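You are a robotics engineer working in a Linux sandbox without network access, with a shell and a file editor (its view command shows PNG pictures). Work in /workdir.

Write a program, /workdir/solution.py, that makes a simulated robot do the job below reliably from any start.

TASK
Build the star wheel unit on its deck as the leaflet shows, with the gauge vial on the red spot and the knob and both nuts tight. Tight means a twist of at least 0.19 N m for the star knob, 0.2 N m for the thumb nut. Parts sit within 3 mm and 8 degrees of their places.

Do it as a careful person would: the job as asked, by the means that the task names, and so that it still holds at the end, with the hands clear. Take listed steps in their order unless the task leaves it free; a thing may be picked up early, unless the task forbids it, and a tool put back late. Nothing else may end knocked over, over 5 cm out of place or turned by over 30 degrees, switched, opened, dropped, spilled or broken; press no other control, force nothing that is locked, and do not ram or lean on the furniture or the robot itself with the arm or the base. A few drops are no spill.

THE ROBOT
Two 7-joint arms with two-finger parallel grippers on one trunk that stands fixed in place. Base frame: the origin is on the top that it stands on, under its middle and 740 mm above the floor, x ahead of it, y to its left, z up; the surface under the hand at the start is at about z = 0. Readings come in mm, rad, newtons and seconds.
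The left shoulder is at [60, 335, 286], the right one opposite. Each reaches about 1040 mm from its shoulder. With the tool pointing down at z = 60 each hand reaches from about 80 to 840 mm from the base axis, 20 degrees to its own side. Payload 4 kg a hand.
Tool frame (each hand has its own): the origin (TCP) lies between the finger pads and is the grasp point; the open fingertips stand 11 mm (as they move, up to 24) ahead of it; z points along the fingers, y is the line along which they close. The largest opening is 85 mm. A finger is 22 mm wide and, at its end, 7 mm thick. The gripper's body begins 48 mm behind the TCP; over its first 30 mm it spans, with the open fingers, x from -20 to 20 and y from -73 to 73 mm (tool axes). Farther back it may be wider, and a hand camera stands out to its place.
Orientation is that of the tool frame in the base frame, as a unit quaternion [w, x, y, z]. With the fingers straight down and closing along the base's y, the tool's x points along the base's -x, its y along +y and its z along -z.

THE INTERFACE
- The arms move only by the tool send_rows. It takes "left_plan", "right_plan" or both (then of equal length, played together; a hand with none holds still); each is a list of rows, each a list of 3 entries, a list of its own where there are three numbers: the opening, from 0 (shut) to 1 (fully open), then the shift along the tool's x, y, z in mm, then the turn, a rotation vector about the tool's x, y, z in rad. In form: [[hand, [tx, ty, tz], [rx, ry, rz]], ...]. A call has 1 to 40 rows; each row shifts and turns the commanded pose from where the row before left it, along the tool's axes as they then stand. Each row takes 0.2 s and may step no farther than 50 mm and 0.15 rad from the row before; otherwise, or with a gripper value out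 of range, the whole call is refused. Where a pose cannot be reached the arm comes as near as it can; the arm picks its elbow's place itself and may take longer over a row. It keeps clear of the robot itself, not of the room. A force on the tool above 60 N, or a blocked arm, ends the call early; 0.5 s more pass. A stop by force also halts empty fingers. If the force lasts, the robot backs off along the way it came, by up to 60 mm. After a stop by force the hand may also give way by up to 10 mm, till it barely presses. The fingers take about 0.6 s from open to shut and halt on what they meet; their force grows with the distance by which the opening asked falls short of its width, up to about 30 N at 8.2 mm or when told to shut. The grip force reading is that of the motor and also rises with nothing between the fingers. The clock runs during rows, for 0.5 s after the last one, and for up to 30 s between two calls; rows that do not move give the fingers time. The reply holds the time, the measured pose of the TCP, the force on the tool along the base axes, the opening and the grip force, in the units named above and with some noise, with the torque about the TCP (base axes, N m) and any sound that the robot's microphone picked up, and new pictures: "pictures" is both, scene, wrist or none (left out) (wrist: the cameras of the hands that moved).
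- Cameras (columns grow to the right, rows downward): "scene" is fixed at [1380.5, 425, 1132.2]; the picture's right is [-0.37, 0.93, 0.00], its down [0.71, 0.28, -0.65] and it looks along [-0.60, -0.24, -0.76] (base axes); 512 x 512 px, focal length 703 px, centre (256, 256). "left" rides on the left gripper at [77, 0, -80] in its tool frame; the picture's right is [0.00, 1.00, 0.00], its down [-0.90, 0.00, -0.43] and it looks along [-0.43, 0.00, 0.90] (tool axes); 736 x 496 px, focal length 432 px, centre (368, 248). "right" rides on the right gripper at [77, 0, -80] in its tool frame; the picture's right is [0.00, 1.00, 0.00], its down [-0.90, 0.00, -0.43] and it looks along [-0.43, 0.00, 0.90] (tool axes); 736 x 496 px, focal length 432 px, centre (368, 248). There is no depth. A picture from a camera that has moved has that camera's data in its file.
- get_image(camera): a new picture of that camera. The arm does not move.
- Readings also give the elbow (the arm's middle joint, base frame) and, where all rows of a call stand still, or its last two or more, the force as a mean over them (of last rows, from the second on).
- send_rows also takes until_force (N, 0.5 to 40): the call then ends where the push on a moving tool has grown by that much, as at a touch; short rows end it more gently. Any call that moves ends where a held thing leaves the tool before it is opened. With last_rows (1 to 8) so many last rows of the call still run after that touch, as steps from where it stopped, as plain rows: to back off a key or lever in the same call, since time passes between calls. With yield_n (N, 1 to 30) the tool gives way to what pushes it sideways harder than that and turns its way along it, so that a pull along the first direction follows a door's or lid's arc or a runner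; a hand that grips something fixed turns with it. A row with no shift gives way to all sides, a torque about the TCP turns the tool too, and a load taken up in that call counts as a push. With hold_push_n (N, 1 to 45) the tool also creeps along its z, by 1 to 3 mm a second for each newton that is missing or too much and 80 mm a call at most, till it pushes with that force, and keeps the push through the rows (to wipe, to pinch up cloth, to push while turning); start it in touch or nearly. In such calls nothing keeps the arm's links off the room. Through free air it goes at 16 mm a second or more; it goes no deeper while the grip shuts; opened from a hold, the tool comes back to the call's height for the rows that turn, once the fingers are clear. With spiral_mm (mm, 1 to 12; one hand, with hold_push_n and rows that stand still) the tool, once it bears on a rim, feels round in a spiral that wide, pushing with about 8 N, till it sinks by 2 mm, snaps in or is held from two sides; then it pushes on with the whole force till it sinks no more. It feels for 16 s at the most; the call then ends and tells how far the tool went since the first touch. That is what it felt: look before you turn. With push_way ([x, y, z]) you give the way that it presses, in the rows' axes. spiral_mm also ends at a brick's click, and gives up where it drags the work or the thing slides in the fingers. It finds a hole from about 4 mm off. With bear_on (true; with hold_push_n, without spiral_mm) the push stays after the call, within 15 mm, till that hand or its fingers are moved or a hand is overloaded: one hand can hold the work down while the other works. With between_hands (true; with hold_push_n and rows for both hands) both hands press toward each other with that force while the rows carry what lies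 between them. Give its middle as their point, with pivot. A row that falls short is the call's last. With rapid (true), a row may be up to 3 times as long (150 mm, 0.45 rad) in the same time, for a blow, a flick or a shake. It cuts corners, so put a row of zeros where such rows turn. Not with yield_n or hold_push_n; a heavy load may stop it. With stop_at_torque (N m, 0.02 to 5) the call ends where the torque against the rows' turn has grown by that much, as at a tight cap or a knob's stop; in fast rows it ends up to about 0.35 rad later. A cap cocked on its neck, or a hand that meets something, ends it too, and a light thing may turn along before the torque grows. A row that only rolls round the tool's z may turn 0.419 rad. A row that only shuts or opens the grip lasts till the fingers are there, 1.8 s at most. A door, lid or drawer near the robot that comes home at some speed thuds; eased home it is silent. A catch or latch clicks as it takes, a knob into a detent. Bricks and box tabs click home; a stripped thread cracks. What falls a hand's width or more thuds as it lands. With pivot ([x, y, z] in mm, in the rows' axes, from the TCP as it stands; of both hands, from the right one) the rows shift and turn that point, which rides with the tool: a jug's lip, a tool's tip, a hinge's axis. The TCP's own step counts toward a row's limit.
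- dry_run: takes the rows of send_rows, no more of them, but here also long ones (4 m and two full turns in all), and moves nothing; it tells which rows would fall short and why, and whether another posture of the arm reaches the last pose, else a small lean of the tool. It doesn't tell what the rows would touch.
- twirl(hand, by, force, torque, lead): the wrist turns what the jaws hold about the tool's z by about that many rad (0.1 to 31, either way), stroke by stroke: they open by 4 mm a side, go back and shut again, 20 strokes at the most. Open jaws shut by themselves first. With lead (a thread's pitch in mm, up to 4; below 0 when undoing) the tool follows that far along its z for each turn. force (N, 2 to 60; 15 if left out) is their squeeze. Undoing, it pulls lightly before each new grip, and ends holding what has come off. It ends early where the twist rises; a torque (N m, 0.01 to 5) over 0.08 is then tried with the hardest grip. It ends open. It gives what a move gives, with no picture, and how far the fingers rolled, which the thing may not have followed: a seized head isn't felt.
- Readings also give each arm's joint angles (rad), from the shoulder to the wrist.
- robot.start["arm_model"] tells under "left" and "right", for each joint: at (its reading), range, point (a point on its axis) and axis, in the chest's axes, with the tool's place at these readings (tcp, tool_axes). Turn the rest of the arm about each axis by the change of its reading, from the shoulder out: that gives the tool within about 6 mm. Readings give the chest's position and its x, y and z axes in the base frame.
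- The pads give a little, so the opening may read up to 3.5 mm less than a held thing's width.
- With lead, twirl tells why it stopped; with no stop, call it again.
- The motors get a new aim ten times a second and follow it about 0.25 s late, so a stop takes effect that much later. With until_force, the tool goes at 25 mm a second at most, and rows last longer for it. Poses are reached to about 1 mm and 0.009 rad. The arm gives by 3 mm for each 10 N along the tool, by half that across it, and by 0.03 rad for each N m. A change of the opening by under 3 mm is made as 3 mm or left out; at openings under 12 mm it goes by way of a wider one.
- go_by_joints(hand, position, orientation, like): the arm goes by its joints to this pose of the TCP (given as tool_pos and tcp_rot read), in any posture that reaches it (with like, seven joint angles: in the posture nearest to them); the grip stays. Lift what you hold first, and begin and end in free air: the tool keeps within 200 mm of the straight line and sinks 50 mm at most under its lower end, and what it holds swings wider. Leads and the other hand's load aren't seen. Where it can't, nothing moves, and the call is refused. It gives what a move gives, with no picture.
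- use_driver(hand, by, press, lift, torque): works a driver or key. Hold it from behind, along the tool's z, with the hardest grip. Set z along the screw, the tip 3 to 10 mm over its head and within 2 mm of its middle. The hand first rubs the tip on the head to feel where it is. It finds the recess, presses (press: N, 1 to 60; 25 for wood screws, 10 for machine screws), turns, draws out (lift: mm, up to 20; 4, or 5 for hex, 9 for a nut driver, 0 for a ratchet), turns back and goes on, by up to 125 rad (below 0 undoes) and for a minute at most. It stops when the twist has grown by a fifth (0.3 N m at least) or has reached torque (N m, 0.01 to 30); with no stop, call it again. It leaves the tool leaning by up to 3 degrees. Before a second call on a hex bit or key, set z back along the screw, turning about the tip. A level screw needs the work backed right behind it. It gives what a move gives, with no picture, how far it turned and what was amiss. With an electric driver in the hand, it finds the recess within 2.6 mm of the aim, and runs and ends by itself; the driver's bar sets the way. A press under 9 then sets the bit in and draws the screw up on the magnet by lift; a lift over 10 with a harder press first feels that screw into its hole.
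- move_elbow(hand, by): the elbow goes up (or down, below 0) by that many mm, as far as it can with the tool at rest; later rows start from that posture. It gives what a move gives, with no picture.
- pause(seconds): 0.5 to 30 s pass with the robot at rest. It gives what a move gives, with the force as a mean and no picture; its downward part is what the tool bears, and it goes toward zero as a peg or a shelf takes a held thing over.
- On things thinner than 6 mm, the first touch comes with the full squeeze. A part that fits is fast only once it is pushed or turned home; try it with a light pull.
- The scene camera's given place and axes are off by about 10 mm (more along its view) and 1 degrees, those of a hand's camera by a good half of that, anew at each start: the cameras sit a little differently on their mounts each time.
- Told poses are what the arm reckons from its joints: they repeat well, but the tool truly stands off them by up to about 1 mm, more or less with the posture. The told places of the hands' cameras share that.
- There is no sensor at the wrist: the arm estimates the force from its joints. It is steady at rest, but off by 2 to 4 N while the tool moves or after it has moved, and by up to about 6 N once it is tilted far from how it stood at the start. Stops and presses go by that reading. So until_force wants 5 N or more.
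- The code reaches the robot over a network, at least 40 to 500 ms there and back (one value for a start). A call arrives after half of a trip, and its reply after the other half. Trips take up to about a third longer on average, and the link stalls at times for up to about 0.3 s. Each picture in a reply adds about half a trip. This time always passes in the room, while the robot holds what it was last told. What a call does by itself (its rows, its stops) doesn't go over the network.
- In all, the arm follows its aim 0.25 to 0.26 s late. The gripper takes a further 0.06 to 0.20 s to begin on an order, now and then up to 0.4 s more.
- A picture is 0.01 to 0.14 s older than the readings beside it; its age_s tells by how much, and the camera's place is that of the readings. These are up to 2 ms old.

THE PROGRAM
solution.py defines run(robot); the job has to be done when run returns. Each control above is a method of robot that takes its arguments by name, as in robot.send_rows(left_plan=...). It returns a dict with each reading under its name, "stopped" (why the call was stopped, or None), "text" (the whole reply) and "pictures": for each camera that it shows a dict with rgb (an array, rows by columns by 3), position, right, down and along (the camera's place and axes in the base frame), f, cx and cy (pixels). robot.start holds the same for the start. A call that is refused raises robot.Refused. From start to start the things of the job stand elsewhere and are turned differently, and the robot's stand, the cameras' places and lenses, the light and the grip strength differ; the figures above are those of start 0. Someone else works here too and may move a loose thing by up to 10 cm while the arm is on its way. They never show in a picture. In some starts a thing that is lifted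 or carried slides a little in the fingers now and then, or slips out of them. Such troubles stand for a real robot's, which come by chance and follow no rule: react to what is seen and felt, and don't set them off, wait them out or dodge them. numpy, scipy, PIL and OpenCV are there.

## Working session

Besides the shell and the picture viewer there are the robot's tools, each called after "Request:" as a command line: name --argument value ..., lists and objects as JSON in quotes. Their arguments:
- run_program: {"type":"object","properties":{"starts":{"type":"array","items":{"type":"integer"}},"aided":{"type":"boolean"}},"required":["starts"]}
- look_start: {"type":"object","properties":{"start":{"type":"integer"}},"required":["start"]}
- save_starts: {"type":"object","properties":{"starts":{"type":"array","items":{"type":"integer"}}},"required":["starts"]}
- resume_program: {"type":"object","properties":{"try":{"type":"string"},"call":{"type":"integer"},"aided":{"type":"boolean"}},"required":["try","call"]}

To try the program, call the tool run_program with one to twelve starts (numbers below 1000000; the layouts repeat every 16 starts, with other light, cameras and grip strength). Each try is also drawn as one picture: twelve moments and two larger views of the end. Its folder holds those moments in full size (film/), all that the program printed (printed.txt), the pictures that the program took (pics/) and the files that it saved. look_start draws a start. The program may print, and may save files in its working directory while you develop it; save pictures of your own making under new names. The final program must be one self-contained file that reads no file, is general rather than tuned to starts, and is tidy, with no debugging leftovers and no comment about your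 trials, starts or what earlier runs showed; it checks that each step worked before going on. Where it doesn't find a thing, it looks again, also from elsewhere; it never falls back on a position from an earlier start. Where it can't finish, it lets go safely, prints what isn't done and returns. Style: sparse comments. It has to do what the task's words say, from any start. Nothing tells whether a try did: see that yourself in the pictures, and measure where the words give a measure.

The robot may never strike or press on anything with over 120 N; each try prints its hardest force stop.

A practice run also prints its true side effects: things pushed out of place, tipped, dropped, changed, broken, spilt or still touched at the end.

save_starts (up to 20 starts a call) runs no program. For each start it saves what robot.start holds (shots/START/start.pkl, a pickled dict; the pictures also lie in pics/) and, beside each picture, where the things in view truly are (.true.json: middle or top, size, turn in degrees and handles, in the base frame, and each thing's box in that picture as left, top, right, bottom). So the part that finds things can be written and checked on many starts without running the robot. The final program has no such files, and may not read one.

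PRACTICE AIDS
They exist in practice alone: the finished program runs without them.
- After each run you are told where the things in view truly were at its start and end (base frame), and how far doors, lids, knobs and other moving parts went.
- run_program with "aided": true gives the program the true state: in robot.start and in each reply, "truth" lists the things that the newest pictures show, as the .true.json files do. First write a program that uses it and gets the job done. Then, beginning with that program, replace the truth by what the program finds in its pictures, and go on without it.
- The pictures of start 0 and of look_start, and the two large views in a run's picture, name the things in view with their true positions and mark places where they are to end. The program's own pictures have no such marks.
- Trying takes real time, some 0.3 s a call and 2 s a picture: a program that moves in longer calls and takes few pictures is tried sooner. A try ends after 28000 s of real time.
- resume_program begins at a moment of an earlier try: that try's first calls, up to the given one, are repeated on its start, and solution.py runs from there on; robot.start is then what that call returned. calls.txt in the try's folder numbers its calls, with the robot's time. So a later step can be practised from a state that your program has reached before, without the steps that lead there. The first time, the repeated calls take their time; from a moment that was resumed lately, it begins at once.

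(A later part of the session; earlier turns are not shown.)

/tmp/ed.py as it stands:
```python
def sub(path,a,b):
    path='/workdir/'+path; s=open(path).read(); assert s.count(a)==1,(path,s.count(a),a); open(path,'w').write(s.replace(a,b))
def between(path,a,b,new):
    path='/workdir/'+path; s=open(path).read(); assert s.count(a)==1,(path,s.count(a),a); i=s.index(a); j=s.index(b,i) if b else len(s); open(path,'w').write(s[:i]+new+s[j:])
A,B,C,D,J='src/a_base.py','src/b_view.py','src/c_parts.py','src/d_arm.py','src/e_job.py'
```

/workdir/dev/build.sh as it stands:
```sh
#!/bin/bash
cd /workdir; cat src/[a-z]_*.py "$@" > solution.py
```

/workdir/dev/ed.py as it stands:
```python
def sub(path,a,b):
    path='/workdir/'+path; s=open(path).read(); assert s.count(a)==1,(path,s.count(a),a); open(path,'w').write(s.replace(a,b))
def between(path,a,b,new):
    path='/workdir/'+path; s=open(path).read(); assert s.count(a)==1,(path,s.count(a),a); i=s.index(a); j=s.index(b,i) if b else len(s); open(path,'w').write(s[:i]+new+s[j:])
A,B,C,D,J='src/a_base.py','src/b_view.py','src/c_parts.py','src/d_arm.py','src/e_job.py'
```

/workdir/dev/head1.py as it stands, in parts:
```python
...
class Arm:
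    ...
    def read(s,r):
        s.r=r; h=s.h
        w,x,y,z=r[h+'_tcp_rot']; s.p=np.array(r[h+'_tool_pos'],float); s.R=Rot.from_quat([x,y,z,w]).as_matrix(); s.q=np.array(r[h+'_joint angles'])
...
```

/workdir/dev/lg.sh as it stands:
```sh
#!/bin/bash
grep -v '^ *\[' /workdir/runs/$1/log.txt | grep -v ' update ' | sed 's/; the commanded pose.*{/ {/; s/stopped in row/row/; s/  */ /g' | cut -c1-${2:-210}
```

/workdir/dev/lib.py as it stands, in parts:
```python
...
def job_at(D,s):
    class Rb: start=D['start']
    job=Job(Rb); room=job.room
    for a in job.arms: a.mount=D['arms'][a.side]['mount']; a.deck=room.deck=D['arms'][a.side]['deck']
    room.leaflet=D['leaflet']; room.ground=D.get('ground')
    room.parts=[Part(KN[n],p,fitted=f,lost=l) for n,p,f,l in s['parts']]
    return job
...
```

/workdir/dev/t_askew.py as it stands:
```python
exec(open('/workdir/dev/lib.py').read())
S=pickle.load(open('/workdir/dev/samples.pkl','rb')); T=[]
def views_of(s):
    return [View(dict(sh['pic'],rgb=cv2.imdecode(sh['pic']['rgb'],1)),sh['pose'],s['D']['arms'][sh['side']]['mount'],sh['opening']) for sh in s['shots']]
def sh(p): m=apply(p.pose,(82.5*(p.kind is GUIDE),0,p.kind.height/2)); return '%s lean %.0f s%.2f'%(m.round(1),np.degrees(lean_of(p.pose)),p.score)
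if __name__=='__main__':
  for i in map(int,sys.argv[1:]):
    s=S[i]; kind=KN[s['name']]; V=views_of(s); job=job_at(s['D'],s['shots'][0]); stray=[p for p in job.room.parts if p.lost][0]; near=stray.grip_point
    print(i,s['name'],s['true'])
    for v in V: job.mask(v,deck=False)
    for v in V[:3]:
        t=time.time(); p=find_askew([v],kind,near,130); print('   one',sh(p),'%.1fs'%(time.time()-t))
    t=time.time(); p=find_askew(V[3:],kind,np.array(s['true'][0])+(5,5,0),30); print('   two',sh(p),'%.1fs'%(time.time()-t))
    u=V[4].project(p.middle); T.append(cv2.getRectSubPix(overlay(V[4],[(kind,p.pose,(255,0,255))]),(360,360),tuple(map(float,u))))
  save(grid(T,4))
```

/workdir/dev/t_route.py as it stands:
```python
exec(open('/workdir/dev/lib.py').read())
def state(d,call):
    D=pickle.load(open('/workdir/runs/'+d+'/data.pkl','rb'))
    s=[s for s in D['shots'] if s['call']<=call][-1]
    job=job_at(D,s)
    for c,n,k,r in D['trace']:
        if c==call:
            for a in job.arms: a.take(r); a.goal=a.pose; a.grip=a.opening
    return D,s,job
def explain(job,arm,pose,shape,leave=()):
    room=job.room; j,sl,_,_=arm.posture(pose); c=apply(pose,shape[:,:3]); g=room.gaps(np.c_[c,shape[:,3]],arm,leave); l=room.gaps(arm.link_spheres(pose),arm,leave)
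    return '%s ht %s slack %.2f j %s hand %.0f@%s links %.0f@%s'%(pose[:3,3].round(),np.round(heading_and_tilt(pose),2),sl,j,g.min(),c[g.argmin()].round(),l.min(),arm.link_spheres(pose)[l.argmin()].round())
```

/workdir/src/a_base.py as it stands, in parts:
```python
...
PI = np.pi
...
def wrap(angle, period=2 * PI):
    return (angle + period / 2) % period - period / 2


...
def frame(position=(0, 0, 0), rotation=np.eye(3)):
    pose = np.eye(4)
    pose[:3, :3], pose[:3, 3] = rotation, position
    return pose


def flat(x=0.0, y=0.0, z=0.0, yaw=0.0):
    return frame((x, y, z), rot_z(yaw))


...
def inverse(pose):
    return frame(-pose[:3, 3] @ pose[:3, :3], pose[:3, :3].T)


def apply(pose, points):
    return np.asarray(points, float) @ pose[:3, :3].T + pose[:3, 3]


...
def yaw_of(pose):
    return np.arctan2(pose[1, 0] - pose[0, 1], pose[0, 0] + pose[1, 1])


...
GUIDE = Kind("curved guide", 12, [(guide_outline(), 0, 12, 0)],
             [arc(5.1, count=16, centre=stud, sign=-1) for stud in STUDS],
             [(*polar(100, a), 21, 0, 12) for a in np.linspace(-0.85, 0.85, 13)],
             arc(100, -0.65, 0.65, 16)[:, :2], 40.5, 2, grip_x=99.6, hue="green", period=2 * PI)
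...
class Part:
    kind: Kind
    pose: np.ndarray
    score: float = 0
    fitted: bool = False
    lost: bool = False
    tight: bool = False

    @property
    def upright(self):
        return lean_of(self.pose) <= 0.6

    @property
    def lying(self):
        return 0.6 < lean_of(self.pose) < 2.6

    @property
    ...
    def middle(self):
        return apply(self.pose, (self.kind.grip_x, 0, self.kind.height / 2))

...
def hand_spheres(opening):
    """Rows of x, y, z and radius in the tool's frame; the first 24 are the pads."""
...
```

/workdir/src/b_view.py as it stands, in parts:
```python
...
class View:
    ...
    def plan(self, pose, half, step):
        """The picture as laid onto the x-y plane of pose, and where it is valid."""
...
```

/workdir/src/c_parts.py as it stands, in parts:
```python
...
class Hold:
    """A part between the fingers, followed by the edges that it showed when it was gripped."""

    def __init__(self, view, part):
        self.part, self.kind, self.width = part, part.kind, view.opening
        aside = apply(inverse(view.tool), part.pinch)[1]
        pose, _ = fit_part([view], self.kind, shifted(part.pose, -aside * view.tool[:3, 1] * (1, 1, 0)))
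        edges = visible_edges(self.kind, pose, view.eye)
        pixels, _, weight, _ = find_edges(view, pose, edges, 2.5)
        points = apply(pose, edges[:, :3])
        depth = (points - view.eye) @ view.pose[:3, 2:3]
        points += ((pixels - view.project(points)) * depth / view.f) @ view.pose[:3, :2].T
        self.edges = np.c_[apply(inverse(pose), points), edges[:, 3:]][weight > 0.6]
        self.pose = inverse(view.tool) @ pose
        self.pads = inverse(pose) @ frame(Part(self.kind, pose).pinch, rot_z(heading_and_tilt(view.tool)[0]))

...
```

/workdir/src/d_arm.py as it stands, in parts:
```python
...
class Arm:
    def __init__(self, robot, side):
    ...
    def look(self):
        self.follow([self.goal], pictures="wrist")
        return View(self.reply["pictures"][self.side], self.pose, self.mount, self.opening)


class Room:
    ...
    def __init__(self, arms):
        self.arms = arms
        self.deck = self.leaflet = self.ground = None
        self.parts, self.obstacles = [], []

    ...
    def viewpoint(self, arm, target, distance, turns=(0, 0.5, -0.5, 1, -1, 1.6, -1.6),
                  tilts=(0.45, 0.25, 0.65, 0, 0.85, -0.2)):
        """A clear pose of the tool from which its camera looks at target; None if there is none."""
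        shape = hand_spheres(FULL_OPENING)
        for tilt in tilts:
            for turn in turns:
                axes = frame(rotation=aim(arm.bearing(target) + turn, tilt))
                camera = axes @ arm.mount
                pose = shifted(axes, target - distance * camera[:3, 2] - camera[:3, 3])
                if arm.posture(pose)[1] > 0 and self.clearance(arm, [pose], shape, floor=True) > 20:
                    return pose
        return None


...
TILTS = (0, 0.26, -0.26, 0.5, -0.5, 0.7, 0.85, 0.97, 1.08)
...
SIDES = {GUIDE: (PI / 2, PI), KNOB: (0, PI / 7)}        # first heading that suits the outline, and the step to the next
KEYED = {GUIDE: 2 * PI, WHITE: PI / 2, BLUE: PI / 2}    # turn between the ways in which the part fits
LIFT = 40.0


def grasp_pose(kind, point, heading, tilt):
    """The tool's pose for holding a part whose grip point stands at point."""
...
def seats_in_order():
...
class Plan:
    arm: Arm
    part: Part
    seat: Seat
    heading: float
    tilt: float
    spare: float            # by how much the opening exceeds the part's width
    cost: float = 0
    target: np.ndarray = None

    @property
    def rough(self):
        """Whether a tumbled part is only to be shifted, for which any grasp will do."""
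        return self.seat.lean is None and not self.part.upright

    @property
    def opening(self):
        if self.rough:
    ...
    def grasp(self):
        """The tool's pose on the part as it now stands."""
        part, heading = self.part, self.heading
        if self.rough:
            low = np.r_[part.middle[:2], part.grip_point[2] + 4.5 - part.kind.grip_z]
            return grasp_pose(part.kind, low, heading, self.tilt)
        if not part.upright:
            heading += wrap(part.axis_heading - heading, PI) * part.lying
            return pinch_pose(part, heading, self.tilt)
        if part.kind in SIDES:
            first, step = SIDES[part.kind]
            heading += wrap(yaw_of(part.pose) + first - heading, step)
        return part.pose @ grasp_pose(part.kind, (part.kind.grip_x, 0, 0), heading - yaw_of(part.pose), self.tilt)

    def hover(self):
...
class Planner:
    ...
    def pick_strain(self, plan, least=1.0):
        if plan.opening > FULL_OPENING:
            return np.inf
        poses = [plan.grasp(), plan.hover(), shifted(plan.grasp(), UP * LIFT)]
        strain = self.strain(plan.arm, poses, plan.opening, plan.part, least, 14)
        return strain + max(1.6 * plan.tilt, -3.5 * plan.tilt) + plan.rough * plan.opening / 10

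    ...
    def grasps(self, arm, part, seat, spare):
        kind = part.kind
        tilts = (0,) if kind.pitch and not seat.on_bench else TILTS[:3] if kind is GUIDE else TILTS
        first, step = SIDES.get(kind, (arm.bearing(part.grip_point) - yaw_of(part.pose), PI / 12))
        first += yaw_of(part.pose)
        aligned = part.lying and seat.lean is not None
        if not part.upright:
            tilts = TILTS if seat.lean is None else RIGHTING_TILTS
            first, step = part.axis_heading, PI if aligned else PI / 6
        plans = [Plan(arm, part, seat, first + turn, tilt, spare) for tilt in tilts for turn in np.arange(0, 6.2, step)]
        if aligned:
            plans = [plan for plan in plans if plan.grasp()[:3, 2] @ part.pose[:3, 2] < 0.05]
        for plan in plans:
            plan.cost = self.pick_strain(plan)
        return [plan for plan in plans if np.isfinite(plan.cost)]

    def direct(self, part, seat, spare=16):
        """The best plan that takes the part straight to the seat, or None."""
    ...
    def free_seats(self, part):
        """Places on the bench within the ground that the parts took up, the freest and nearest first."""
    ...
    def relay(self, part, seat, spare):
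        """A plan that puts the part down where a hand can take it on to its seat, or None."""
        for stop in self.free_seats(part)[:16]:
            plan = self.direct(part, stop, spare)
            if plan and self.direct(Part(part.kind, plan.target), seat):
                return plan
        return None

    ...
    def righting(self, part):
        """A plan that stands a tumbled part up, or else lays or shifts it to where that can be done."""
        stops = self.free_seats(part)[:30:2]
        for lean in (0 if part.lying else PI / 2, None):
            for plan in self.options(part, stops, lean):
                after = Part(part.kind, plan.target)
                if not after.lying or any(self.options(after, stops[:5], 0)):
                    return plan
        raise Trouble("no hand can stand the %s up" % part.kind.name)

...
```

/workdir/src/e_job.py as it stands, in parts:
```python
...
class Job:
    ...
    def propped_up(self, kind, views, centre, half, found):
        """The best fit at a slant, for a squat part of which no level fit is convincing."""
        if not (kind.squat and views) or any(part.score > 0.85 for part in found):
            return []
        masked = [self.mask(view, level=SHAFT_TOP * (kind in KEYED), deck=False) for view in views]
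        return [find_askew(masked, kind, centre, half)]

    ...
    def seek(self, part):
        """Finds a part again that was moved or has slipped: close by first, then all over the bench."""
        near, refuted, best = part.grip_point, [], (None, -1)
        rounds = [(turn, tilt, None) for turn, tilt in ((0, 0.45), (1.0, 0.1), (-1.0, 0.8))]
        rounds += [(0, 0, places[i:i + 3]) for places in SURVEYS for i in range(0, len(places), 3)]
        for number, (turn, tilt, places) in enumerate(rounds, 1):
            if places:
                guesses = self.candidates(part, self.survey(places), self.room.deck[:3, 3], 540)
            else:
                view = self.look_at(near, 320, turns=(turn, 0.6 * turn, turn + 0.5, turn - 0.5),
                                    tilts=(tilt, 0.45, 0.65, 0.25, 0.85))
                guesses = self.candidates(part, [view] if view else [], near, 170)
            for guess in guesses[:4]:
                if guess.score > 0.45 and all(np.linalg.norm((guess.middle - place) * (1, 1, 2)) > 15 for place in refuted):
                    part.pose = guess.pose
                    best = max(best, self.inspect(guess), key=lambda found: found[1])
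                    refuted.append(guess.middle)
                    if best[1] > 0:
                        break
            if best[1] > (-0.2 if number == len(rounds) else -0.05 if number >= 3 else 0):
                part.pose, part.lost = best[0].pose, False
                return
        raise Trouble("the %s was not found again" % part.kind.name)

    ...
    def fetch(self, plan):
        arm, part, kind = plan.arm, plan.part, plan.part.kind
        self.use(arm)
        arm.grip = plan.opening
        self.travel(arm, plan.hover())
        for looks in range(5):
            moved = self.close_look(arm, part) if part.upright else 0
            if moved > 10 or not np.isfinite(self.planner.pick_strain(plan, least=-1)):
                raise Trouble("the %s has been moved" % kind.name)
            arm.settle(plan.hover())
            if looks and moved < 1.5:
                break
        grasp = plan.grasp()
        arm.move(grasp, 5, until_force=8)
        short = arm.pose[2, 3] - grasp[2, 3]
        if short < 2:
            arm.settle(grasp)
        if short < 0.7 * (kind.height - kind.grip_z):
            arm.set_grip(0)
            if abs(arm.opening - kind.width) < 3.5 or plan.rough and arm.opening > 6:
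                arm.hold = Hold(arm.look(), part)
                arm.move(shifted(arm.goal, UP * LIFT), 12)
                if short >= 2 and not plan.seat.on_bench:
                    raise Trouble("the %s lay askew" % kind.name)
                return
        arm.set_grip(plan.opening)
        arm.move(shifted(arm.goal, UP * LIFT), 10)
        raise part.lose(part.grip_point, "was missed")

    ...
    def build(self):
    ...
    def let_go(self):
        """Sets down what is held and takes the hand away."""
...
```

```bash
cd /workdir; cat > /tmp/e.py <<'E'
exec(open('/workdir/dev/ed.py').read())
sub(D,'''    cost: float = 0
    target: np.ndarray = None
''','''    along: float = 0        # how far from the middle of its arc the guide is taken
    cost: float = 0
    target: np.ndarray = None
''')
sub(D,'''        if part.kind in SIDES:
            first, step = SIDES[part.kind]
            heading += wrap(yaw_of(part.pose) + first - heading, step)
        return part.pose @ grasp_pose(part.kind, (part.kind.grip_x, 0, 0), heading - yaw_of(part.pose), self.tilt)
''','''        pose = part.pose @ flat(yaw=self.along)
        if part.kind in SIDES:
            first, step = SIDES[part.kind]
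            heading += wrap(yaw_of(pose) + first - heading, step)
        return pose @ grasp_pose(part.kind, (part.kind.grip_x, 0, 0), heading - yaw_of(pose), self.tilt)
''')
sub(D,'''max(1.6 * plan.tilt, -3.5 * plan.tilt) + plan.rough * plan.opening / 10''','''max(1.6 * plan.tilt, -3.5 * plan.tilt) + plan.rough * plan.opening / 10 + 12 * abs(plan.along)''')
sub(D,'''        plans = [Plan(arm, part, seat, first + turn, tilt, spare) for tilt in tilts for turn in np.arange(0, 6.2, step)]
''','''        plans = [Plan(arm, part, seat, first + turn + along, tilt, spare, along) for tilt in tilts
                 for turn in np.arange(0, 6.2, step) for along in (ALONG_GUIDE if kind is GUIDE else (0,))]
''')
sub(D,'''LIFT = 40.0
''','''ALONG_GUIDE = (0, 0.25, -0.25, 0.45, -0.45)
LIFT = 40.0
''')
sub(C,'''    def __init__(self, view, part):
        self.part, self.kind, self.width = part, part.kind, view.opening
        aside = apply(inverse(view.tool), part.pinch)[1]
''','''    def __init__(self, view, part, along):
        def pinch(pose):
            return Part(part.kind, pose @ flat(yaw=along)).pinch

        self.part, self.kind, self.width = part, part.kind, view.opening
        aside = apply(inverse(view.tool), pinch(part.pose))[1]
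''')
sub(C,'frame(Part(self.kind, pose).pinch, rot_z','frame(pinch(pose), rot_z')
sub(J,'Hold(arm.look(), part)','Hold(arm.look(), part, plan.along)')
sub(A,'''    tight: bool = False
''','''    tight: bool = False
    doubts: int = 0     # how often an unsure sighting has been taken for it
''')
sub(J,'''            if best[1] > (-0.2 if number == len(rounds) else -0.05 if number >= 3 else 0):
                part.pose, part.lost = best[0].pose, False
                return
''','''            leniency = 0.2 if number == len(rounds) else 0.05 if number >= 3 else 0
            if best[1] + leniency * (part.doubts < 3) > 0:
                part.pose, part.lost = best[0].pose, False
                part.doubts += best[1] < 0
                return
''')
sub(D,'tilts=(0.45, 0.25, 0.65, 0, 0.85, -0.2)):','tilts=(0.45, 0.25, 0.65, 0, 0.85, -0.2, 1.05)):')
E
python3 /tmp/e.py; python3 dev/t_samp2.py 17 5 | sed 's/  */ /g' & timeout 500 python3 dev/t_mc.py m 5 9 10; wait; sed -n 1,40p dev/t_id4.py | cut -c1-200
```

```text
17 curved guide ([704.0, 183.0, 20.0], -143.0, 163)
 *[704.4 182.5 19.9] lean 17 s0.81 | [707.9 184.4 5.6] lean 0 s0.62 24s
 => [704.4 182.3 20.9] lean 17 s0.84 margin 0.14 OK None
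5 curved guide ([452.0, -96.0, 27.0], 142.0, 14)
 *[452.9 -95.7 28.3] lean 14 s0.82 | [450.1 -93.9 18.4] lean 0 s0.76 24s
 => [452.9 -96. 27.5] lean 14 s0.82 margin 0.12 OK ('left', 0.26, 16, np.float64(0.72), False)
exec(open('/workdir/dev/lib.py').read())
for i,c in enumerate(pickle.load(open('/tmp/cases.pkl','rb'))):
    V=[]
    for w in c['views']: v=View.__new__(View); v.__dict__=w; V.append(v)
    k=KN[c['kind']]; f=find_parts(V,k,c['place'],20); l=identify(V,k,c['place'])
    print('%d %s %s| up %s like %.2f/%.0f'%(i,k.name.split()[-1],c['t'] and c['t']['tilt'],'%.2f'%(f[0].score-k.sure) if f else '-',l.score-LIKE_ENOUGH,np.degrees(lean_of(l.pose))),'e%.1f'%np.linalg.nTraceback (most recent call last):
  File "/workdir/dev/t_mc.py", line 33, in <module>
    if free(): break
       ~~~~^^
  File "/workdir/dev/t_mc.py", line 29, in free
    def free(): return room.gaps(load_spheres(kind,p.pose),None,[p]).min()>(1 if mode=='t' else 8) and not room.over_deck(p.middle)
                                                                                                           ^^^^^^^^^^^^^^
AttributeError: 'Room' object has no attribute 'over_deck'
```

```bash
cd /workdir; sed -i 's/ and not room.over_deck(p.middle)//' dev/t_mc.py; cat > /tmp/t.py <<'E'
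exec(open('/workdir/dev/t_askew.py').read().split('if __name__')[0]); exec(open('/workdir/dev/t_route.py').read().split('\n',1)[1])
s=S[17]; V=views_of(s); job=job_at(s['D'],s['shots'][0]); stray=[p for p in job.room.parts if p.lost][0]
stray.pose=job.propped_up(GUIDE,V[3:],np.array([704,183,0.]),30,[])[0].pose; stray.lost=False
seat=[x for x in seats_in_order() if x[0].kind is GUIDE][0][0]
print(stray.pose, [(p.kind.name,p.middle.round(),p.fitted) for p in job.room.parts if np.linalg.norm(p.middle-stray.middle)<150])
for arm in job.arms[:1]:
  for along in ALONG_GUIDE:
    for turn in (0,PI):
      for tilt in (0,.26):
        pl=Plan(arm,stray,seat,yaw_of(stray.pose)+PI/2+turn+along,tilt,8,along)
        print(along,round(turn),tilt,job.planner.pick_strain(pl),explain(job,arm,pl.grasp(),hand_spheres(pl.opening),[stray])[:200])
E
python3 /tmp/t.py | sed 's/  */ /g;s/j \[[^]]*\]//' & python3 dev/t_id4.py > /tmp/id4.txt;  wait; cat /tmp/id4.txt | tr '\n' ';' | cut -c1-3500
```

```text
[[ 0.55 0.79 0.27 657.72]
 [ -0.8 0.59 -0.12 248.95]
 [ -0.25 -0.15 0.96 36.04]
 [ 0. 0. 0. 1. ]] [('curved guide', array([714., 169., 17.]), False), ('steel sleeve', array([661., 172., 11.]), False)]
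0 0 0 inf [719. 166. 34.] ht [ 0.6 -0.16] slack -0.45  hand 6@[723. 142. 11.] links 43@[195. 293. 294. 60.]
0 0 0.26 inf [718. 165. 36.] ht [0.6 0.11] slack 0.03  hand 8@[726. 144. 12.] links 55@[188. 283. 319. 60.]
0 3 0 inf [719. 166. 34.] ht [-2.54 0.16] slack -0.45  hand 6@[723. 142. 11.] links 43@[195. 293. 294. 60.]
0 3 0.26 inf [720. 167. 36.] ht [-2.54 0.43] slack -0.94  hand 5@[722. 140. 16.] links 41@[198. 304. 290. 60.]
0.25 0 0 inf [737. 183. 31.] ht [ 0.86 -0.09] slack -0.58  hand 33@[747. 162. 7.] links 43@[196. 297. 293. 60.]
0.25 0 0.26 inf [736. 182. 34.] ht [0.86 0.18] slack -0.24  hand 36@[750. 162. 17.] links 43@[192. 284. 293. 60.]
0.25 3 0 inf [737. 183. 31.] ht [-2.28 0.09] slack -0.58  hand 33@[747. 162. 7.] links 43@[196. 297. 293. 60.]
0.25 3 0.26 inf [738. 184. 33.] ht [-2.28 0.36] slack -0.94  hand 31@[747. 160. 12.] links 41@[199. 309. 290. 60.]
-0.25 0 0 inf [697. 154. 39.] ht [ 0.35 -0.22] slack -0.29  hand -1@[709. 134. 14.] links 43@[194. 290. 295. 60.]
-0.25 0 0.26 5.138649361992938 [697. 154. 41.] ht [0.35 0.05] slack 0.33  hand 2@[698. 129. 17.] links 65@[182. 284. 338. 60.]
-0.25 3 0 inf [697. 154. 39.] ht [-2.79 0.22] slack -0.29  hand -1@[709. 134. 14.] links 43@[194. 290. 295. 60.]
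-0.25 3 0.26 inf [699. 155. 40.] ht [-2.79 0.48] slack -0.88  hand 1@[706. 132. 16.] links 41@[197. 299. 290. 60.]
0.45 0 0 inf [748. 200. 30.] ht [ 1.07 -0.02] slack -0.65  hand 53@[716. 208. 22.] links 42@[197. 300. 293. 60.]
0.45 0 0.26 inf [748. 198. 32.] ht [1.07 0.25] slack -0.44  hand 56@[718. 211. 22.] links 42@[193. 287. 292. 60.]
0.45 3 0 inf [748. 200. 30.] ht [-2.08 0.02] slack -0.65  hand 53@[716. 208. 22.] links 42@[197. 300. 293. 60.]
0.45 3 0.26 inf [749. 201. 32.] ht [-2.08 0.3 ] slack -0.89  hand 51@[716. 205. 26.] links 42@[199. 313. 291. 60.]
-0.45 0 0 inf [679. 149. 43.] ht [ 0.15 -0.25] slack -0.13  hand 5@[685. 125. 20.] links 44@[193. 288. 296. 60.]
-0.45 0 0.26 6.796430440531326 [678. 148. 46.] ht [0.15 0.01] slack 0.57  hand 7@[666. 177. 32.] links 71@[177. 286. 349. 60.]
-0.45 3 0 inf [679. 149. 43.] ht [-2.99 0.25] slack -0.13  hand 5@[685. 125. 20.] links 44@[193. 288. 296. 60.]
-0.45 3 0.26 inf [681. 149. 45.] ht [-2.99 0.51] slack -0.79  hand 6@[682. 125. 21.] links 41@[196. 295. 290. 60.]
0 nut 180| up -0.19 like 0.34/180 e0.7 ;; 1 nut 90| up -0.46 like 0.17/90 e0.2;2 nut None| up -0.55 like -0.26/72  ;; 3 nut 0| up 0.19 like 0.23/0 e0.9;4 knob None| up - like -0.22/54  ;; 5 knob None| up - like -0.24/54 ;6 knob None| up -0.51 like -0.20/54  ;; 7 vial 90| up -0.41 like 0.23/90 e0.9;8 nut 180| up -0.32 like 0.33/180 e0.3 ;; 9 nut None| up - like -0.58/0 ;10 nut 90| up -0.44 like 0.16/90 e0.8 ;; 11 nut 0| up 0.15 like 0.24/0 e1.0;12 knob 0| up 0.21 like 0.03/54 e5.5 ;; 13 knob 165| up 0.20 like 0.15/180 e0.4;14 nut 180| up -0.22 like 0.33/180 e1.1 ;; 15 nut 90| up -0.44 like 0.18/90 e2.7;16 nut 0| up 0.18 like 0.26/0 e1.3 ;; 17 sleeve 90| up -0.62 like 0.15/90 e0.3;18 knob 180| up -0.06 like 0.24/180 e1.6 ;; 19 knob 90| up -0.33 like 0.07/90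 e1.8;20 knob None| up - like -0.34/54  ;; 21 nut None| up -0.27 like -0.00/90 ;22 knob 180| up -0.19 like 0.07/180 e2.2 ;; 23 knob 90| up -0.25 like 0.07/90 e0.9;24 sleeve 0| up 0.07 like 0.29/0 e0.2 ;; 25 sleeve 180| up 0.06 like 0.28/0 e0.3;26 vial 90| up -0.47 like 0.34/90 e1.3 ;; 27 nut 72| up -0.35 like 0.10/72 e0.5;28 nut 72| up -0.31 like 0.11/72 e0.7 ;; 29 nut 0| up 0.22 like 0.24/0 e0.3;30 knob 0| up 0.16 like 0.03/54 e4.8 ;; 31 knob 90| up -0.34 like 0.12/90 e2.2;32 knob 0| up 0.16 like 0.04/54 e5.9 ;; 33 sleeve 0| up 0.12 like 0.29/0 e0.2;34 spacer 0| up 0.08 like 0.24/0 e0.8 ;; 35 sleeve 90| up -0.57 like 0.07/90 e1.7;36 sleeve 90| up -0.64 like 0.18/90 e0.4 ;; 37 sleeve 179| up 0.09 like 0.29/0 e0.3;38 vial None| up -0.52 like 0.26/90  ;; 
```

```bash
cd /workdir; cat > /tmp/e.py <<'E'
exec(open('/workdir/dev/ed.py').read())
sub(D,'''        tilts = (0,) if kind.pitch and not seat.on_bench else TILTS[:3] if kind is GUIDE else TILTS
''','''        tilts = TILTS if seat.on_bench else (0,) if kind.pitch else TILTS[:3] if kind is GUIDE else TILTS
''')
E
python3 /tmp/e.py; cat > /tmp/t.py <<'E'
exec(open('/workdir/dev/t_askew.py').read().split('if __name__')[0]); exec(open('/workdir/dev/t_route.py').read().split('\n',1)[1])
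s=S[17]; V=views_of(s); job=job_at(s['D'],s['shots'][0]); stray=[p for p in job.room.parts if p.lost][0]
stray.pose=job.propped_up(GUIDE,V[3:],np.array([704,183,0.]),30,[])[0].pose; stray.lost=False
seat=[x for x in seats_in_order() if x[0].kind is GUIDE][0][0]
print(job.planner.direct(stray,seat,8))
for stop in job.planner.free_seats(stray)[:16]:
    t=time.time(); p=job.planner.direct(stray,stop,16)
    print((job.room.deck@stop.pose)[:2,3].round(),p and (p.arm.side,p.tilt,p.along,round(p.cost,1),round(yaw_of(p.target),1),bool(job.planner.direct(Part(GUIDE,p.target),seat))),'%.1fs'%(time.time()-t))
E
python3 /tmp/t.py
```

```text
None
[801. 139.] ('left', 0.5, 0, np.float64(2.0), np.float64(-2.1), False) 0.3s
[801.  99.] ('left', 0.5, 0, np.float64(2.0), np.float64(-2.4), False) 0.3s
[801.  59.] ('left', 0.5, 0, np.float64(2.0), np.float64(-2.4), False) 0.3s
[801.  19.] ('left', 0.5, 0, np.float64(2.0), np.float64(-2.4), False) 0.3s
[841. 119.] ('left', 0.5, 0, np.float64(1.9), np.float64(-1.8), False) 0.3s
[841.  79.] ('left', 0.5, 0, np.float64(1.9), np.float64(-1.8), False) 0.3s
[801. -21.] ('left', 0.5, 0, np.float64(2.0), np.float64(-2.4), False) 0.3s
[841.  39.] ('left', 0.5, 0, np.float64(1.9), np.float64(-1.8), False) 0.3s
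[841.  -1.] ('left', 0.5, 0, np.float64(2.1), np.float64(-2.1), False) 0.3s
[881.  38.] ('left', 0.7, 0, np.float64(2.5), np.float64(-2.4), False) 0.4s
[601. 179.] ('left', 0.5, 0, np.float64(4.8), np.float64(-1.0), False) 0.8s
[821. -61.] ('left', 0.5, 0, np.float64(2.4), np.float64(-2.1), False) 0.3s
[881.  -2.] ('left', 0.7, 0, np.float64(2.5), np.float64(-1.6), False) 0.4s
[761. 139.] ('left', 0.5, 0, np.float64(4.5), np.float64(-2.9), False) 0.6s
[861. -41.] ('left', 0.7, 0, np.float64(2.5), np.float64(-2.4), False) 0.3s
[521. 199.] ('right', 0.7, 0, np.float64(4.9), np.float64(-2.1), False) 0.8s
```

```bash
cd /workdir; cat > /tmp/e.py <<'E'
exec(open('/workdir/dev/ed.py').read())
sub(D,'self.free_seats(part)[:16]','self.free_seats(part)')
sub(D,'stops = self.free_seats(part)[:30:2]','stops = self.free_seats(part)[:48:2]')
E
python3 /tmp/e.py; (time python3 dev/t_samp2.py 17 | sed 's/  */ /g'; timeout 400 python3 dev/t_mc.py m 5 9 10;  timeout 300 python3 dev/t_mc.py t 6 3 5) & timeout 560 python3 dev/t_mc.py t 6 5 9; wait
```

```text
17 curved guide ([704.0, 183.0, 20.0], -143.0, 163)
 *[704.4 182.5 19.9] lean 17 s0.81 | [707.9 184.4 5.6] lean 0 s0.62 23s
 => [704.4 182.3 20.9] lean 17 s0.84 margin 0.14 OK None
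7  41s
2 sle90:~l:r sle90:~r:r nut72:l nut90:l nut180:r:l nut72:r nut90:l nut180:r:l via90:l kno54:l kno90:r kno180:l:l 117s
4 sle90:~l:r sle90:r nut72:r nut90:r nut180:r:r nut72:r nut90:r nut180:r:r via90:~r:r kno54:l kno90:l kno180:r:r 335s
5 sle90:~r:r sle90:r nut72:l nut90:r nut180:r:r nut72:~l:l nut90:~l:l nut180:r(via):r via90:l kno54:r kno90:r kno180:r:l 136s
real	2m11.893s
user	2m10.468s
sys	0m0.170s
```

```bash
cd /workdir; cat > dev/x_slip.py <<'E'
def DEV_RUN(job):
    rng=np.random.default_rng(int(job.robot.start['right_tool_pos'][0]*10)+SEED); real=job.robot; budget=[DROPS]; armed=[False]
    class Dropper:
        start=real.start; Refused=real.Refused
        def __getattr__(self,n): return getattr(real,n)
        def send_rows(self,**k):
            arm=job.active; key=arm and arm.side+'_plan'
            if armed[0] and arm.hold and len(k.get(key,()))>=6 and budget[0]>0 and rng.random()<0.55:
                rows=[list(r) for r in k[key]]; i=rng.integers(0,len(rows)-3); rows=rows[:i+3]; budget[0]-=1; armed[0]=False
                for r in rows[i:]: r[0]=min(1,(arm.opening+8)/85)
                real.send_rows(**{key:rows}); LOG('=== DROPPED',arm.hold.kind.name,'row',i,'of',len(k[key]))
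                r=dict(real.send_rows(**{key:[[0,[0,0,0],[0,0,0]]]})); r['stopped']='dropped'; return r
            return real.send_rows(**k)
    for a in job.arms: a.robot=Dropper()
    travel=Job.travel
    def t(self,arm,goal):
        armed[0]=bool(arm.hold) and rng.random()<P_DROP
        try: return travel(self,arm,goal)
        finally: armed[0]=False
    Job.travel=t
    try: job.build()
    except Trouble as e: print('Stopped:',e); LOG('=== STOPPED',e); job.let_go()
SEED,DROPS,P_DROP=0,7,0.7
E
dev/build.sh dev/x_log.py dev/x_slip.py; python3 -c "import solution"
```

```text
(no output)
```

Request:
run_program --starts '[104,105,106,107,108,111]' --aided true

```text
start 104: the program ran to its end; ended at 2200 s after 816 calls; force stops 0; side effects: none; picture: runs/033_start104/film.png
truly, at the start (base frame, mm): bronze collar middle [489.0, -21.0, 5.0], turned 163.0 degrees; white star wheel middle [215.0, 317.0, 11.0], turned 121.0 degrees; black spacer middle [370.0, -334.0, 7.0], turned -146.0 degrees; blue star wheel middle [412.0, 277.0, 11.0], turned 93.0 degrees; curved guide middle [236.0, -259.0, 6.0], turned 88.0 degrees; red gauge vial middle [404.0, 466.0, 39.0], turned 75.0 degrees; clamp disc middle [446.0, -138.0, 5.0], turned 4.0 degrees; steel sleeve middle [224.0, -120.0, 11.0], turned -179.0 degrees; steel sleeve middle [307.0, -139.0, 11.0], turned 16.0 degrees; star knob middle [450.0, -270.0, 14.0], turned -117.0 degrees; thumb nut middle [366.0, -188.0, 13.0], turned 116.0 degrees; thumb nut middle [572.0, -282.0, 13.0], turned -104.0 degrees; leaflet middle [639.0, 50.0, 133.0], turned -90.0 degrees
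truly, at the end (base frame, mm): white star wheel middle [350.0, 50.0, 33.0], turned 0.0 degrees; blue star wheel middle [350.0, 50.0, 69.0], turned 90.0 degrees; curved guide middle [268.0, 50.0, 40.0], turned -90.0 degrees; red gauge vial middle [286.0, 50.0, 51.0], turned -3.0 degrees; clamp disc middle [350.0, 50.0, 85.0], turned 9.0 degrees; steel sleeve middle [276.0, 122.0, 23.0], turned 172.0 degrees; steel sleeve middle [275.0, -22.0, 23.0], turned -26.0 degrees; star knob middle [350.0, 50.0, 105.0], turned -53.0 degrees; thumb nut middle [275.0, -22.0, 59.0], turned 85.0 degrees; thumb nut middle [275.0, 122.0, 59.0], turned -59.0 degrees
Trying again: the bronze collar is not on its seat
Trying again: the steel sleeve is not on its seat
Trying again: the red gauge vial slipped out of the fingers
Trying again: the red gauge vial slipped out of the fingers
Trying again: the red gauge vial slipped out of the fingers
time 2200.1 calls 816 real 2399

start 105: the program ran to its end; ended at 2169 s after 885 calls; force stops 0; side effects: none; picture: runs/033_start105/film.png
truly, at the start (base frame, mm): bronze collar middle [274.0, 125.0, 5.0], turned 132.0 degrees; white star wheel middle [706.0, 248.0, 11.0], turned -76.0 degrees; black spacer middle [373.0, 68.0, 7.0], turned -178.0 degrees; blue star wheel middle [842.0, -11.0, 11.0], turned 159.0 degrees; curved guide middle [311.0, -121.0, 6.0], turned 168.0 degrees; red gauge vial middle [979.0, -28.0, 39.0], turned -107.0 degrees; clamp disc middle [358.0, -19.0, 5.0], turned -109.0 degrees; steel sleeve middle [599.0, 216.0, 11.0], turned 12.0 degrees; steel sleeve middle [416.0, 16.0, 11.0], turned 131.0 degrees; star knob middle [268.0, 221.0, 14.0], turned 71.0 degrees; thumb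 nut middle [276.0, -218.0, 13.0], turned -157.0 degrees; thumb nut middle [522.0, -137.0, 13.0], turned -180.0 degrees; leaflet middle [621.0, -295.0, 133.0], turned -180.0 degrees
truly, at the end (base frame, mm): white star wheel middle [600.0, 0.0, 33.0], turned 0.0 degrees; blue star wheel middle [600.0, 0.0, 69.0], turned 180.0 degrees; curved guide middle [600.0, 82.0, 40.0], turned 180.0 degrees; red gauge vial middle [601.0, 63.0, 51.0], turned 6.0 degrees; clamp disc middle [600.0, 0.0, 85.0], turned -89.0 degrees; steel sleeve middle [528.0, 75.0, 23.0], turned -6.0 degrees; star knob middle [600.0, 0.0, 105.0], turned 45.0 degrees; thumb nut middle [528.0, 75.0, 59.0], turned -136.0 degrees; thumb nut middle [672.0, 75.0, 59.0], turned 168.0 degrees; leaflet middle [621.0, -295.0, 133.0], turned -180.0 degrees
Trying again: the bronze collar slipped out of the fingers
Trying again: the white star wheel slipped out of the fingers
Trying again: the blue star wheel slipped out of the fingers
Trying again: the blue star wheel slipped out of the fingers
Trying again: the red gauge vial slipped out of the fingers
Trying again: the red gauge vial slipped out of the fingers
Trying again: the red gauge vial slipped out of the fingers
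Trying again: the red gauge vial slipped out of the fingers
time 2168.8 calls 885 real 2373

start 106: the program ran to its end; ended at 2237 s after 938 calls; force stops 0; side effects: none; picture: runs/033_start106/film.png
truly, at the start (base frame, mm): bronze collar middle [430.0, -126.0, 5.0], turned 144.0 degrees; white star wheel middle [748.0, 280.0, 11.0], turned 44.0 degrees; black spacer middle [325.0, 124.0, 7.0], turned -174.0 degrees; blue star wheel middle [853.0, -75.0, 11.0], turned -7.0 degrees; curved guide middle [291.0, -231.0, 6.0], turned 101.0 degrees; red gauge vial middle [792.0, 140.0, 39.0], turned -56.0 degrees; clamp disc middle [314.0, -44.0, 5.0], turned -26.0 degrees; steel sleeve middle [244.0, 128.0, 11.0], turned -140.0 degrees; steel sleeve middle [470.0, 281.0, 11.0], turned 27.0 degrees; star knob middle [176.0, 164.0, 14.0], turned -69.0 degrees; thumb nut middle [446.0, 142.0, 13.0], turned 128.0 degrees; thumb nut middle [386.0, 72.0, 13.0], turned 168.0 degrees; leaflet middle [600.0, -289.0, 133.0], turned -180.0 degrees
truly, at the end (base frame, mm): white star wheel middle [600.0, 0.0, 33.0], turned 1.0 degrees; blue star wheel middle [600.0, 0.0, 69.0], turned -91.0 degrees; curved guide middle [600.0, 82.0, 40.0], turned -180.0 degrees; red gauge vial middle [792.0, 140.0, 39.0], turned -56.0 degrees; clamp disc middle [314.0, -44.0, 5.0], turned -26.0 degrees; steel sleeve middle [672.0, 75.0, 23.0], turned 49.0 degrees; star knob middle [176.0, 164.0, 14.0], turned -69.0 degrees; thumb nut middle [528.0, 75.0, 59.0], turned 104.0 degrees; thumb nut middle [549.0, 44.0, 25.0], turned -153.0 degrees; leaflet middle [600.0, -289.0, 133.0], turned -180.0 degrees
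Trying again: the curved guide slipped out of the fingers
Trying again: the curved guide slipped out of the fingers
Trying again: the thumb nut slipped out of the fingers
Trying again: the thumb nut slipped out of the fingers
Trying again: the thumb nut was missed
Trying again: the thumb nut was missed
Trying again: the thumb nut was missed
Trying again: no hand can take the thumb nut to its place
Trying again: no hand can take the thumb nut to its place
Trying again: no hand can take the thumb nut to its place
Trying again: no hand can take the thumb nut to its place
Trying again: no hand can take the thumb nut to its place
Trying again: no hand can take the thumb nut to its place
Trying again: no hand can take the thumb nut to its place
Trying again: no hand can take the thumb nut to its place
Trying again: no hand can take the thumb nut to its place
Trying again: no hand can take the thumb nut to its place
Trying again: no hand can take the thumb nut to its place
Stopped: the thumb nut could not be put in its place
time 2237.3 calls 938 real 4080

start 107: the program ran to its end; ended at 465 s after 230 calls; force stops 0; side effects: none; picture: runs/033_start107/film.png
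truly, at the start (base frame, mm): bronze collar middle [385.0, -1.0, 5.0], turned -92.0 degrees; white star wheel middle [887.0, 180.0, 11.0], turned -44.0 degrees; black spacer middle [528.0, -143.0, 7.0], turned -82.0 degrees; blue star wheel middle [830.0, -85.0, 11.0], turned -57.0 degrees; curved guide middle [224.0, -201.0, 6.0], turned 6.0 degrees; red gauge vial middle [910.0, 40.0, 39.0], turned 45.0 degrees; clamp disc middle [194.0, -4.0, 5.0], turned 140.0 degrees; steel sleeve middle [750.0, 172.0, 11.0], turned -101.0 degrees; steel sleeve middle [231.0, 90.0, 11.0], turned 153.0 degrees; star knob middle [410.0, 145.0, 14.0], turned 161.0 degrees; thumb nut middle [317.0, -85.0, 13.0], turned -78.0 degrees; thumb nut middle [529.0, 173.0, 13.0], turned -124.0 degrees; leaflet middle [587.0, -294.0, 133.0], turned -179.0 degrees
truly, at the end (base frame, mm): bronze collar middle [458.0, -6.0, 11.0], turned -144.0 degrees; white star wheel middle [887.0, 180.0, 11.0], turned -44.0 degrees; black spacer middle [528.0, -143.0, 7.0], turned -82.0 degrees; blue star wheel middle [830.0, -85.0, 11.0], turned -57.0 degrees; curved guide middle [224.0, -201.0, 6.0], turned 6.0 degrees; red gauge vial middle [910.0, 40.0, 39.0], turned 45.0 degrees; clamp disc middle [194.0, -4.0, 5.0], turned 140.0 degrees; steel sleeve middle [750.0, 172.0, 11.0], turned -101.0 degrees; steel sleeve middle [231.0, 90.0, 11.0], turned 153.0 degrees; star knob middle [410.0, 145.0, 14.0], turned 161.0 degrees; thumb nut middle [317.0, -85.0, 13.0], turned -78.0 degrees; thumb nut middle [529.0, 173.0, 13.0], turned -124.0 degrees; leaflet middle [587.0, -294.0, 133.0], turned -179.0 degrees
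Trying again: the bronze collar slipped out of the fingers
Trying again: the bronze collar is not where it was
Trying again: the bronze collar is not where it was
Trying again: the bronze collar is not where it was
Trying again: the bronze collar is not where it was
Trying again: the bronze collar is not where it was
Trying again: the bronze collar is not where it was
Trying again: the bronze collar is not where it was
Trying again: the bronze collar is not where it was
Trying again: the bronze collar is not where it was
Trying again: the bronze collar is not where it was
Trying again: the bronze collar is not where it was
Trying again: the bronze collar is not where it was
Trying again: the bronze collar is not where it was
Trying again: the bronze collar is not where it was
Trying again: the bronze collar is not where it was
Stopped: the bronze collar could not be put in its place
time 465.2 calls 230 real 603

start 108: the program ran to its end; ended at 2046 s after 1014 calls; force stops 0; side effects: none; picture: runs/033_start108/film.png
truly, at the start (base frame, mm): bronze collar middle [276.0, 106.0, 5.0], turned -137.0 degrees; white star wheel middle [1000.0, 145.0, 11.0], turned 141.0 degrees; black spacer middle [433.0, 13.0, 7.0], turned 46.0 degrees; blue star wheel middle [826.0, -76.0, 11.0], turned -116.0 degrees; curved guide middle [244.0, -155.0, 6.0], turned -26.0 degrees; red gauge vial middle [874.0, 55.0, 39.0], turned 17.0 degrees; clamp disc middle [175.0, 184.0, 5.0], turned -162.0 degrees; steel sleeve middle [209.0, -48.0, 11.0], turned 39.0 degrees; steel sleeve middle [627.0, -140.0, 11.0], turned -11.0 degrees; star knob middle [542.0, -146.0, 14.0], turned 62.0 degrees; thumb nut middle [413.0, 76.0, 13.0], turned 26.0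 degrees; thumb nut middle [459.0, -132.0, 13.0], turned -120.0 degrees; leaflet middle [661.0, -295.0, 133.0], turned -180.0 degrees
truly, at the end (base frame, mm): white star wheel middle [600.0, 0.0, 33.0], turned 180.0 degrees; blue star wheel middle [600.0, 0.0, 69.0], turned -91.0 degrees; curved guide middle [244.0, -155.0, 6.0], turned -26.0 degrees; red gauge vial middle [874.0, 55.0, 39.0], turned 17.0 degrees; clamp disc middle [175.0, 184.0, 5.0], turned -162.0 degrees; steel sleeve middle [528.0, 75.0, 23.0], turned 78.0 degrees; steel sleeve middle [377.0, 8.0, 10.0], turned -92.0 degrees; star knob middle [533.0, -148.0, 14.0], turned 66.0 degrees; thumb nut middle [413.0, 76.0, 13.0], turned 26.0 degrees; thumb nut middle [459.0, -132.0, 13.0], turned -120.0 degrees; leaflet middle [661.0, -295.0, 133.0], turned -180.0 degrees
Trying again: the steel sleeve slipped out of the fingers
Trying again: the steel sleeve slipped out of the fingers
Trying again: the steel sleeve was missed
Trying again: the steel sleeve slipped out of the fingers
Trying again: the steel sleeve slipped out of the fingers
Trying again: the steel sleeve slipped out of the fingers
Trying again: the left hand found no clear way
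Trying again: the left hand found no clear way
Trying again: the left hand found no clear way
Trying again: the left hand found no clear way
Trying again: the left hand found no clear way
Trying again: the left hand found no clear way
Trying again: the left hand found no clear way
Trying again: the left hand found no clear way
Trying again: the left hand found no clear way
Stopped: the steel sleeve could not be put in its place
time 2045.4 calls 1014 real 2105

start 111: the program ran to its end; ended at 2148 s after 809 calls; force stops 0; side effects: none; picture: runs/033_start111/film.png
truly, at the start (base frame, mm): bronze collar middle [358.0, -130.0, 5.0], turned 117.0 degrees; white star wheel middle [230.0, 305.0, 11.0], turned 137.0 degrees; black spacer middle [478.0, -74.0, 7.0], turned 21.0 degrees; blue star wheel middle [422.0, 294.0, 11.0], turned 109.0 degrees; curved guide middle [608.0, -281.0, 6.0], turned 179.0 degrees; red gauge vial middle [398.0, 499.0, 39.0], turned -156.0 degrees; clamp disc middle [171.0, -81.0, 5.0], turned 174.0 degrees; steel sleeve middle [190.0, -237.0, 11.0], turned 20.0 degrees; steel sleeve middle [374.0, -251.0, 11.0], turned -15.0 degrees; thumb nut middle [447.0, -238.0, 13.0], turned -103.0 degrees; thumb nut middle [254.0, -255.0, 13.0], turned 127.0 degrees; leaflet middle [633.0, 43.0, 133.0], turned -88.0 degrees
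truly, at the end (base frame, mm): white star wheel middle [350.0, 50.0, 33.0], turned 0.0 degrees; blue star wheel middle [350.0, 50.0, 69.0], turned 91.0 degrees; curved guide middle [268.0, 50.0, 40.0], turned -90.0 degrees; red gauge vial middle [286.0, 50.0, 51.0], turned 144.0 degrees; clamp disc middle [350.0, 49.0, 85.0], turned 152.0 degrees; steel sleeve middle [276.0, -22.0, 23.0], turned -59.0 degrees; star knob middle [350.0, 50.0, 105.0], turned 177.0 degrees; thumb nut middle [275.0, 122.0, 59.0], turned 164.0 degrees; thumb nut middle [275.0, -22.0, 59.0], turned 113.0 degrees
Trying again: the thumb nut slipped out of the fingers
Trying again: the thumb nut slipped out of the fingers
Trying again: the thumb nut slipped out of the fingers
Trying again: the thumb nut slipped out of the fingers
time 2148.2 calls 809 real 2403
```

```bash
cd /workdir; cat dev/lg2.sh; cat > dev/lg3.sh <<'E'
#!/bin/bash
# lg3.sh RUN FROMCALL TOCALL [width]
awk -v a=$2 -v b=$3 '{n=substr($2,2)+0; if(n>=a&&n<=b) print}' /workdir/runs/$1/log.txt | grep -v "update\|twirl" | sed 's/  */ /g;s/ yaw [-0-9.]*//g;s/\.0\([],]\)/\1/g;s/\([0-9]\.[0-9]\)[0-9]\([] ]\)/\1\2/g' | cut -d' ' -f2- | cut -c1-${4:-190}
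E
chmod +x dev/lg3.sh; grep -h "=== DROPPED" runs/033_*/log.txt | wc -l; dev/lg3.sh 033_start107 100 165
```

```text
#!/bin/bash
/workdir/dev/lg.sh $1 400 | grep -v 'close_look\|check_hold\|STOP\| fetch \| seek \| lower \|seek:' | sed 's/change \[[^]]*\] \[[^]]*\]//; s/open .* at / at /; s/ TRUE [^>]*->/ ->/; s/\.[0-9][0-9]* \([-0-9 ]*\)\.[0-9]* *\([0-9]*\)\.[0-9 ]*\]/ \1 \2]/g; s/\.0,/,/g; s/thumb //g; s/star //g; s/steel //g; s/red gauge //g' | cut -c1-${2:-170} | uniq -f2 | head -${3:-70}
29
209.9 #101 SOUND ['heard: thud']
209.9 #101 === DROPPED bronze collar row 14 of 25
211.1 #102 travel !! the bronze collar slipped out of the fingers
211.1 #102 place !! the bronze collar slipped out of the fingers
211.1 #102 seek: bronze collar [494. -9.9 5. ] 0 TRUE [458, -6, 11] tilt 19
219.9 #108 inspect bronze collar [455.9 -5.9 4.9] 0 s0.8 TRUE [458, -6, 11] tilt 19 -> bronze collar [455.3 -6.1 4.9] 0 s0.8 TRUE [458, -6, 11] tilt 19 
219.9 #108 seek bronze collar [455.3 -6.1 4.9] 0 TRUE [458, -6, 11] tilt 19 -> 
219.9 #108 choose -> left bronze collar head 0.3 tilt -0.5 spare 16 cost 3.4 
225.2 #110 close_look !! the bronze collar is not where it was
225.2 #110 fetch !! the bronze collar is not where it was
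225.2 #110 seek: bronze collar [455.3 -6.1 5. ] 0 TRUE [458, -6, 11] tilt 19
236.2 #116 inspect bronze collar [457.2 -6.0 4.9] -0 s0.9 TRUE [458, -6, 11] tilt 19 -> bronze collar [455.1 -6.5 4.9] 0 s0.7 TRUE [458, -6, 11] tilt 19 
236.2 #116 seek bronze collar [455.1 -6.5 4.9] 0 TRUE [458, -6, 11] tilt 19 -> 
236.2 #116 choose -> left bronze collar head 0.3 tilt -0.5 spare 16 cost 3.4 
241.4 #118 close_look !! the bronze collar is not where it was
241.4 #118 fetch !! the bronze collar is not where it was
241.4 #118 seek: bronze collar [455.1 -6.5 5. ] 0 TRUE [458, -6, 11] tilt 19
252.4 #124 inspect bronze collar [457.1 -5.8 4.9] -0 s0.9 TRUE [458, -6, 11] tilt 19 -> bronze collar [456.0 -6.3 4.9] 0 s0.7 TRUE [458, -6, 11] tilt 19 
252.4 #124 seek bronze collar [456.0 -6.3 4.9] 0 TRUE [458, -6, 11] tilt 19 -> 
252.4 #124 choose -> left bronze collar head 0.3 tilt -0.5 spare 16 cost 3.5 
257.6 #126 close_look !! the bronze collar is not where it was
257.6 #126 fetch !! the bronze collar is not where it was
257.6 #126 seek: bronze collar [456.0 -6.3 5. ] 0 TRUE [458, -6, 11] tilt 19
268.4 #132 inspect bronze collar [457.1 -5.9 4.9] -0 s0.9 TRUE [458, -6, 11] tilt 19 -> bronze collar [455.4 -6.5 4.9] 0 s0.8 TRUE [458, -6, 11] tilt 19 
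268.4 #132 seek bronze collar [455.4 -6.5 4.9] 0 TRUE [458, -6, 11] tilt 19 -> 
268.4 #132 choose -> left bronze collar head 0.3 tilt -0.5 spare 16 cost 3.4 
273.5 #134 close_look !! the bronze collar is not where it was
273.5 #134 fetch !! the bronze collar is not where it was
273.5 #134 seek: bronze collar [455.4 -6.5 5. ] 0 TRUE [458, -6, 11] tilt 19
284.3 #140 inspect bronze collar [457.3 -5.6 4.9] -0 s0.9 TRUE [458, -6, 11] tilt 19 -> bronze collar [455.2 -6.1 4.9] 0 s0.8 TRUE [458, -6, 11] tilt 19 
284.3 #140 seek bronze collar [455.2 -6.1 4.9] 0 TRUE [458, -6, 11] tilt 19 -> 
284.3 #140 choose -> left bronze collar head 0.3 tilt -0.5 spare 16 cost 3.4 
289.5 #142 close_look !! the bronze collar is not where it was
289.5 #142 fetch !! the bronze collar is not where it was
289.5 #142 seek: bronze collar [455.2 -6.1 5. ] 0 TRUE [458, -6, 11] tilt 19
300.4 #148 inspect bronze collar [456.9 -5.7 4.9] -0 s0.9 TRUE [458, -6, 11] tilt 19 -> bronze collar [455.8 -6.3 4.9] 0 s0.8 TRUE [458, -6, 11] tilt 19 
300.4 #148 seek bronze collar [455.8 -6.3 4.9] 0 TRUE [458, -6, 11] tilt 19 -> 
300.4 #148 choose -> left bronze collar head 0.3 tilt -0.5 spare 16 cost 3.5 
305.5 #150 close_look !! the bronze collar is not where it was
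305.5 #150 fetch !! the bronze collar is not where it was
305.5 #150 seek: bronze collar [455.8 -6.3 5. ] 0 TRUE [458, -6, 11] tilt 19
316.4 #156 inspect bronze collar [456.9 -5.6 4.9] -0 s0.9 TRUE [458, -6, 11] tilt 19 -> bronze collar [455.8 -6.2 4.9] 0 s0.8 TRUE [458, -6, 11] tilt 19 
316.4 #156 seek bronze collar [455.8 -6.2 4.9] 0 TRUE [458, -6, 11] tilt 19 -> 
316.4 #156 choose -> left bronze collar head 0.3 tilt -0.5 spare 16 cost 3.5 
321.6 #158 close_look !! the bronze collar is not where it was
321.6 #158 fetch !! the bronze collar is not where it was
321.6 #158 seek: bronze collar [455.8 -6.2 5. ] 0 TRUE [458, -6, 11] tilt 19
332.6 #164 inspect bronze collar [456.9 -5.5 4.9] -0 s0.9 TRUE [458, -6, 11] tilt 19 -> bronze collar [455.3 -6.6 4.9] 0 s0.8 TRUE [458, -6, 11] tilt 19 
332.6 #164 seek bronze collar [455.3 -6.6 4.9] 0 TRUE [458, -6, 11] tilt 19 -> 
332.6 #164 choose -> left bronze collar head 0.3 tilt -0.5 spare 16 cost 3.4 
```

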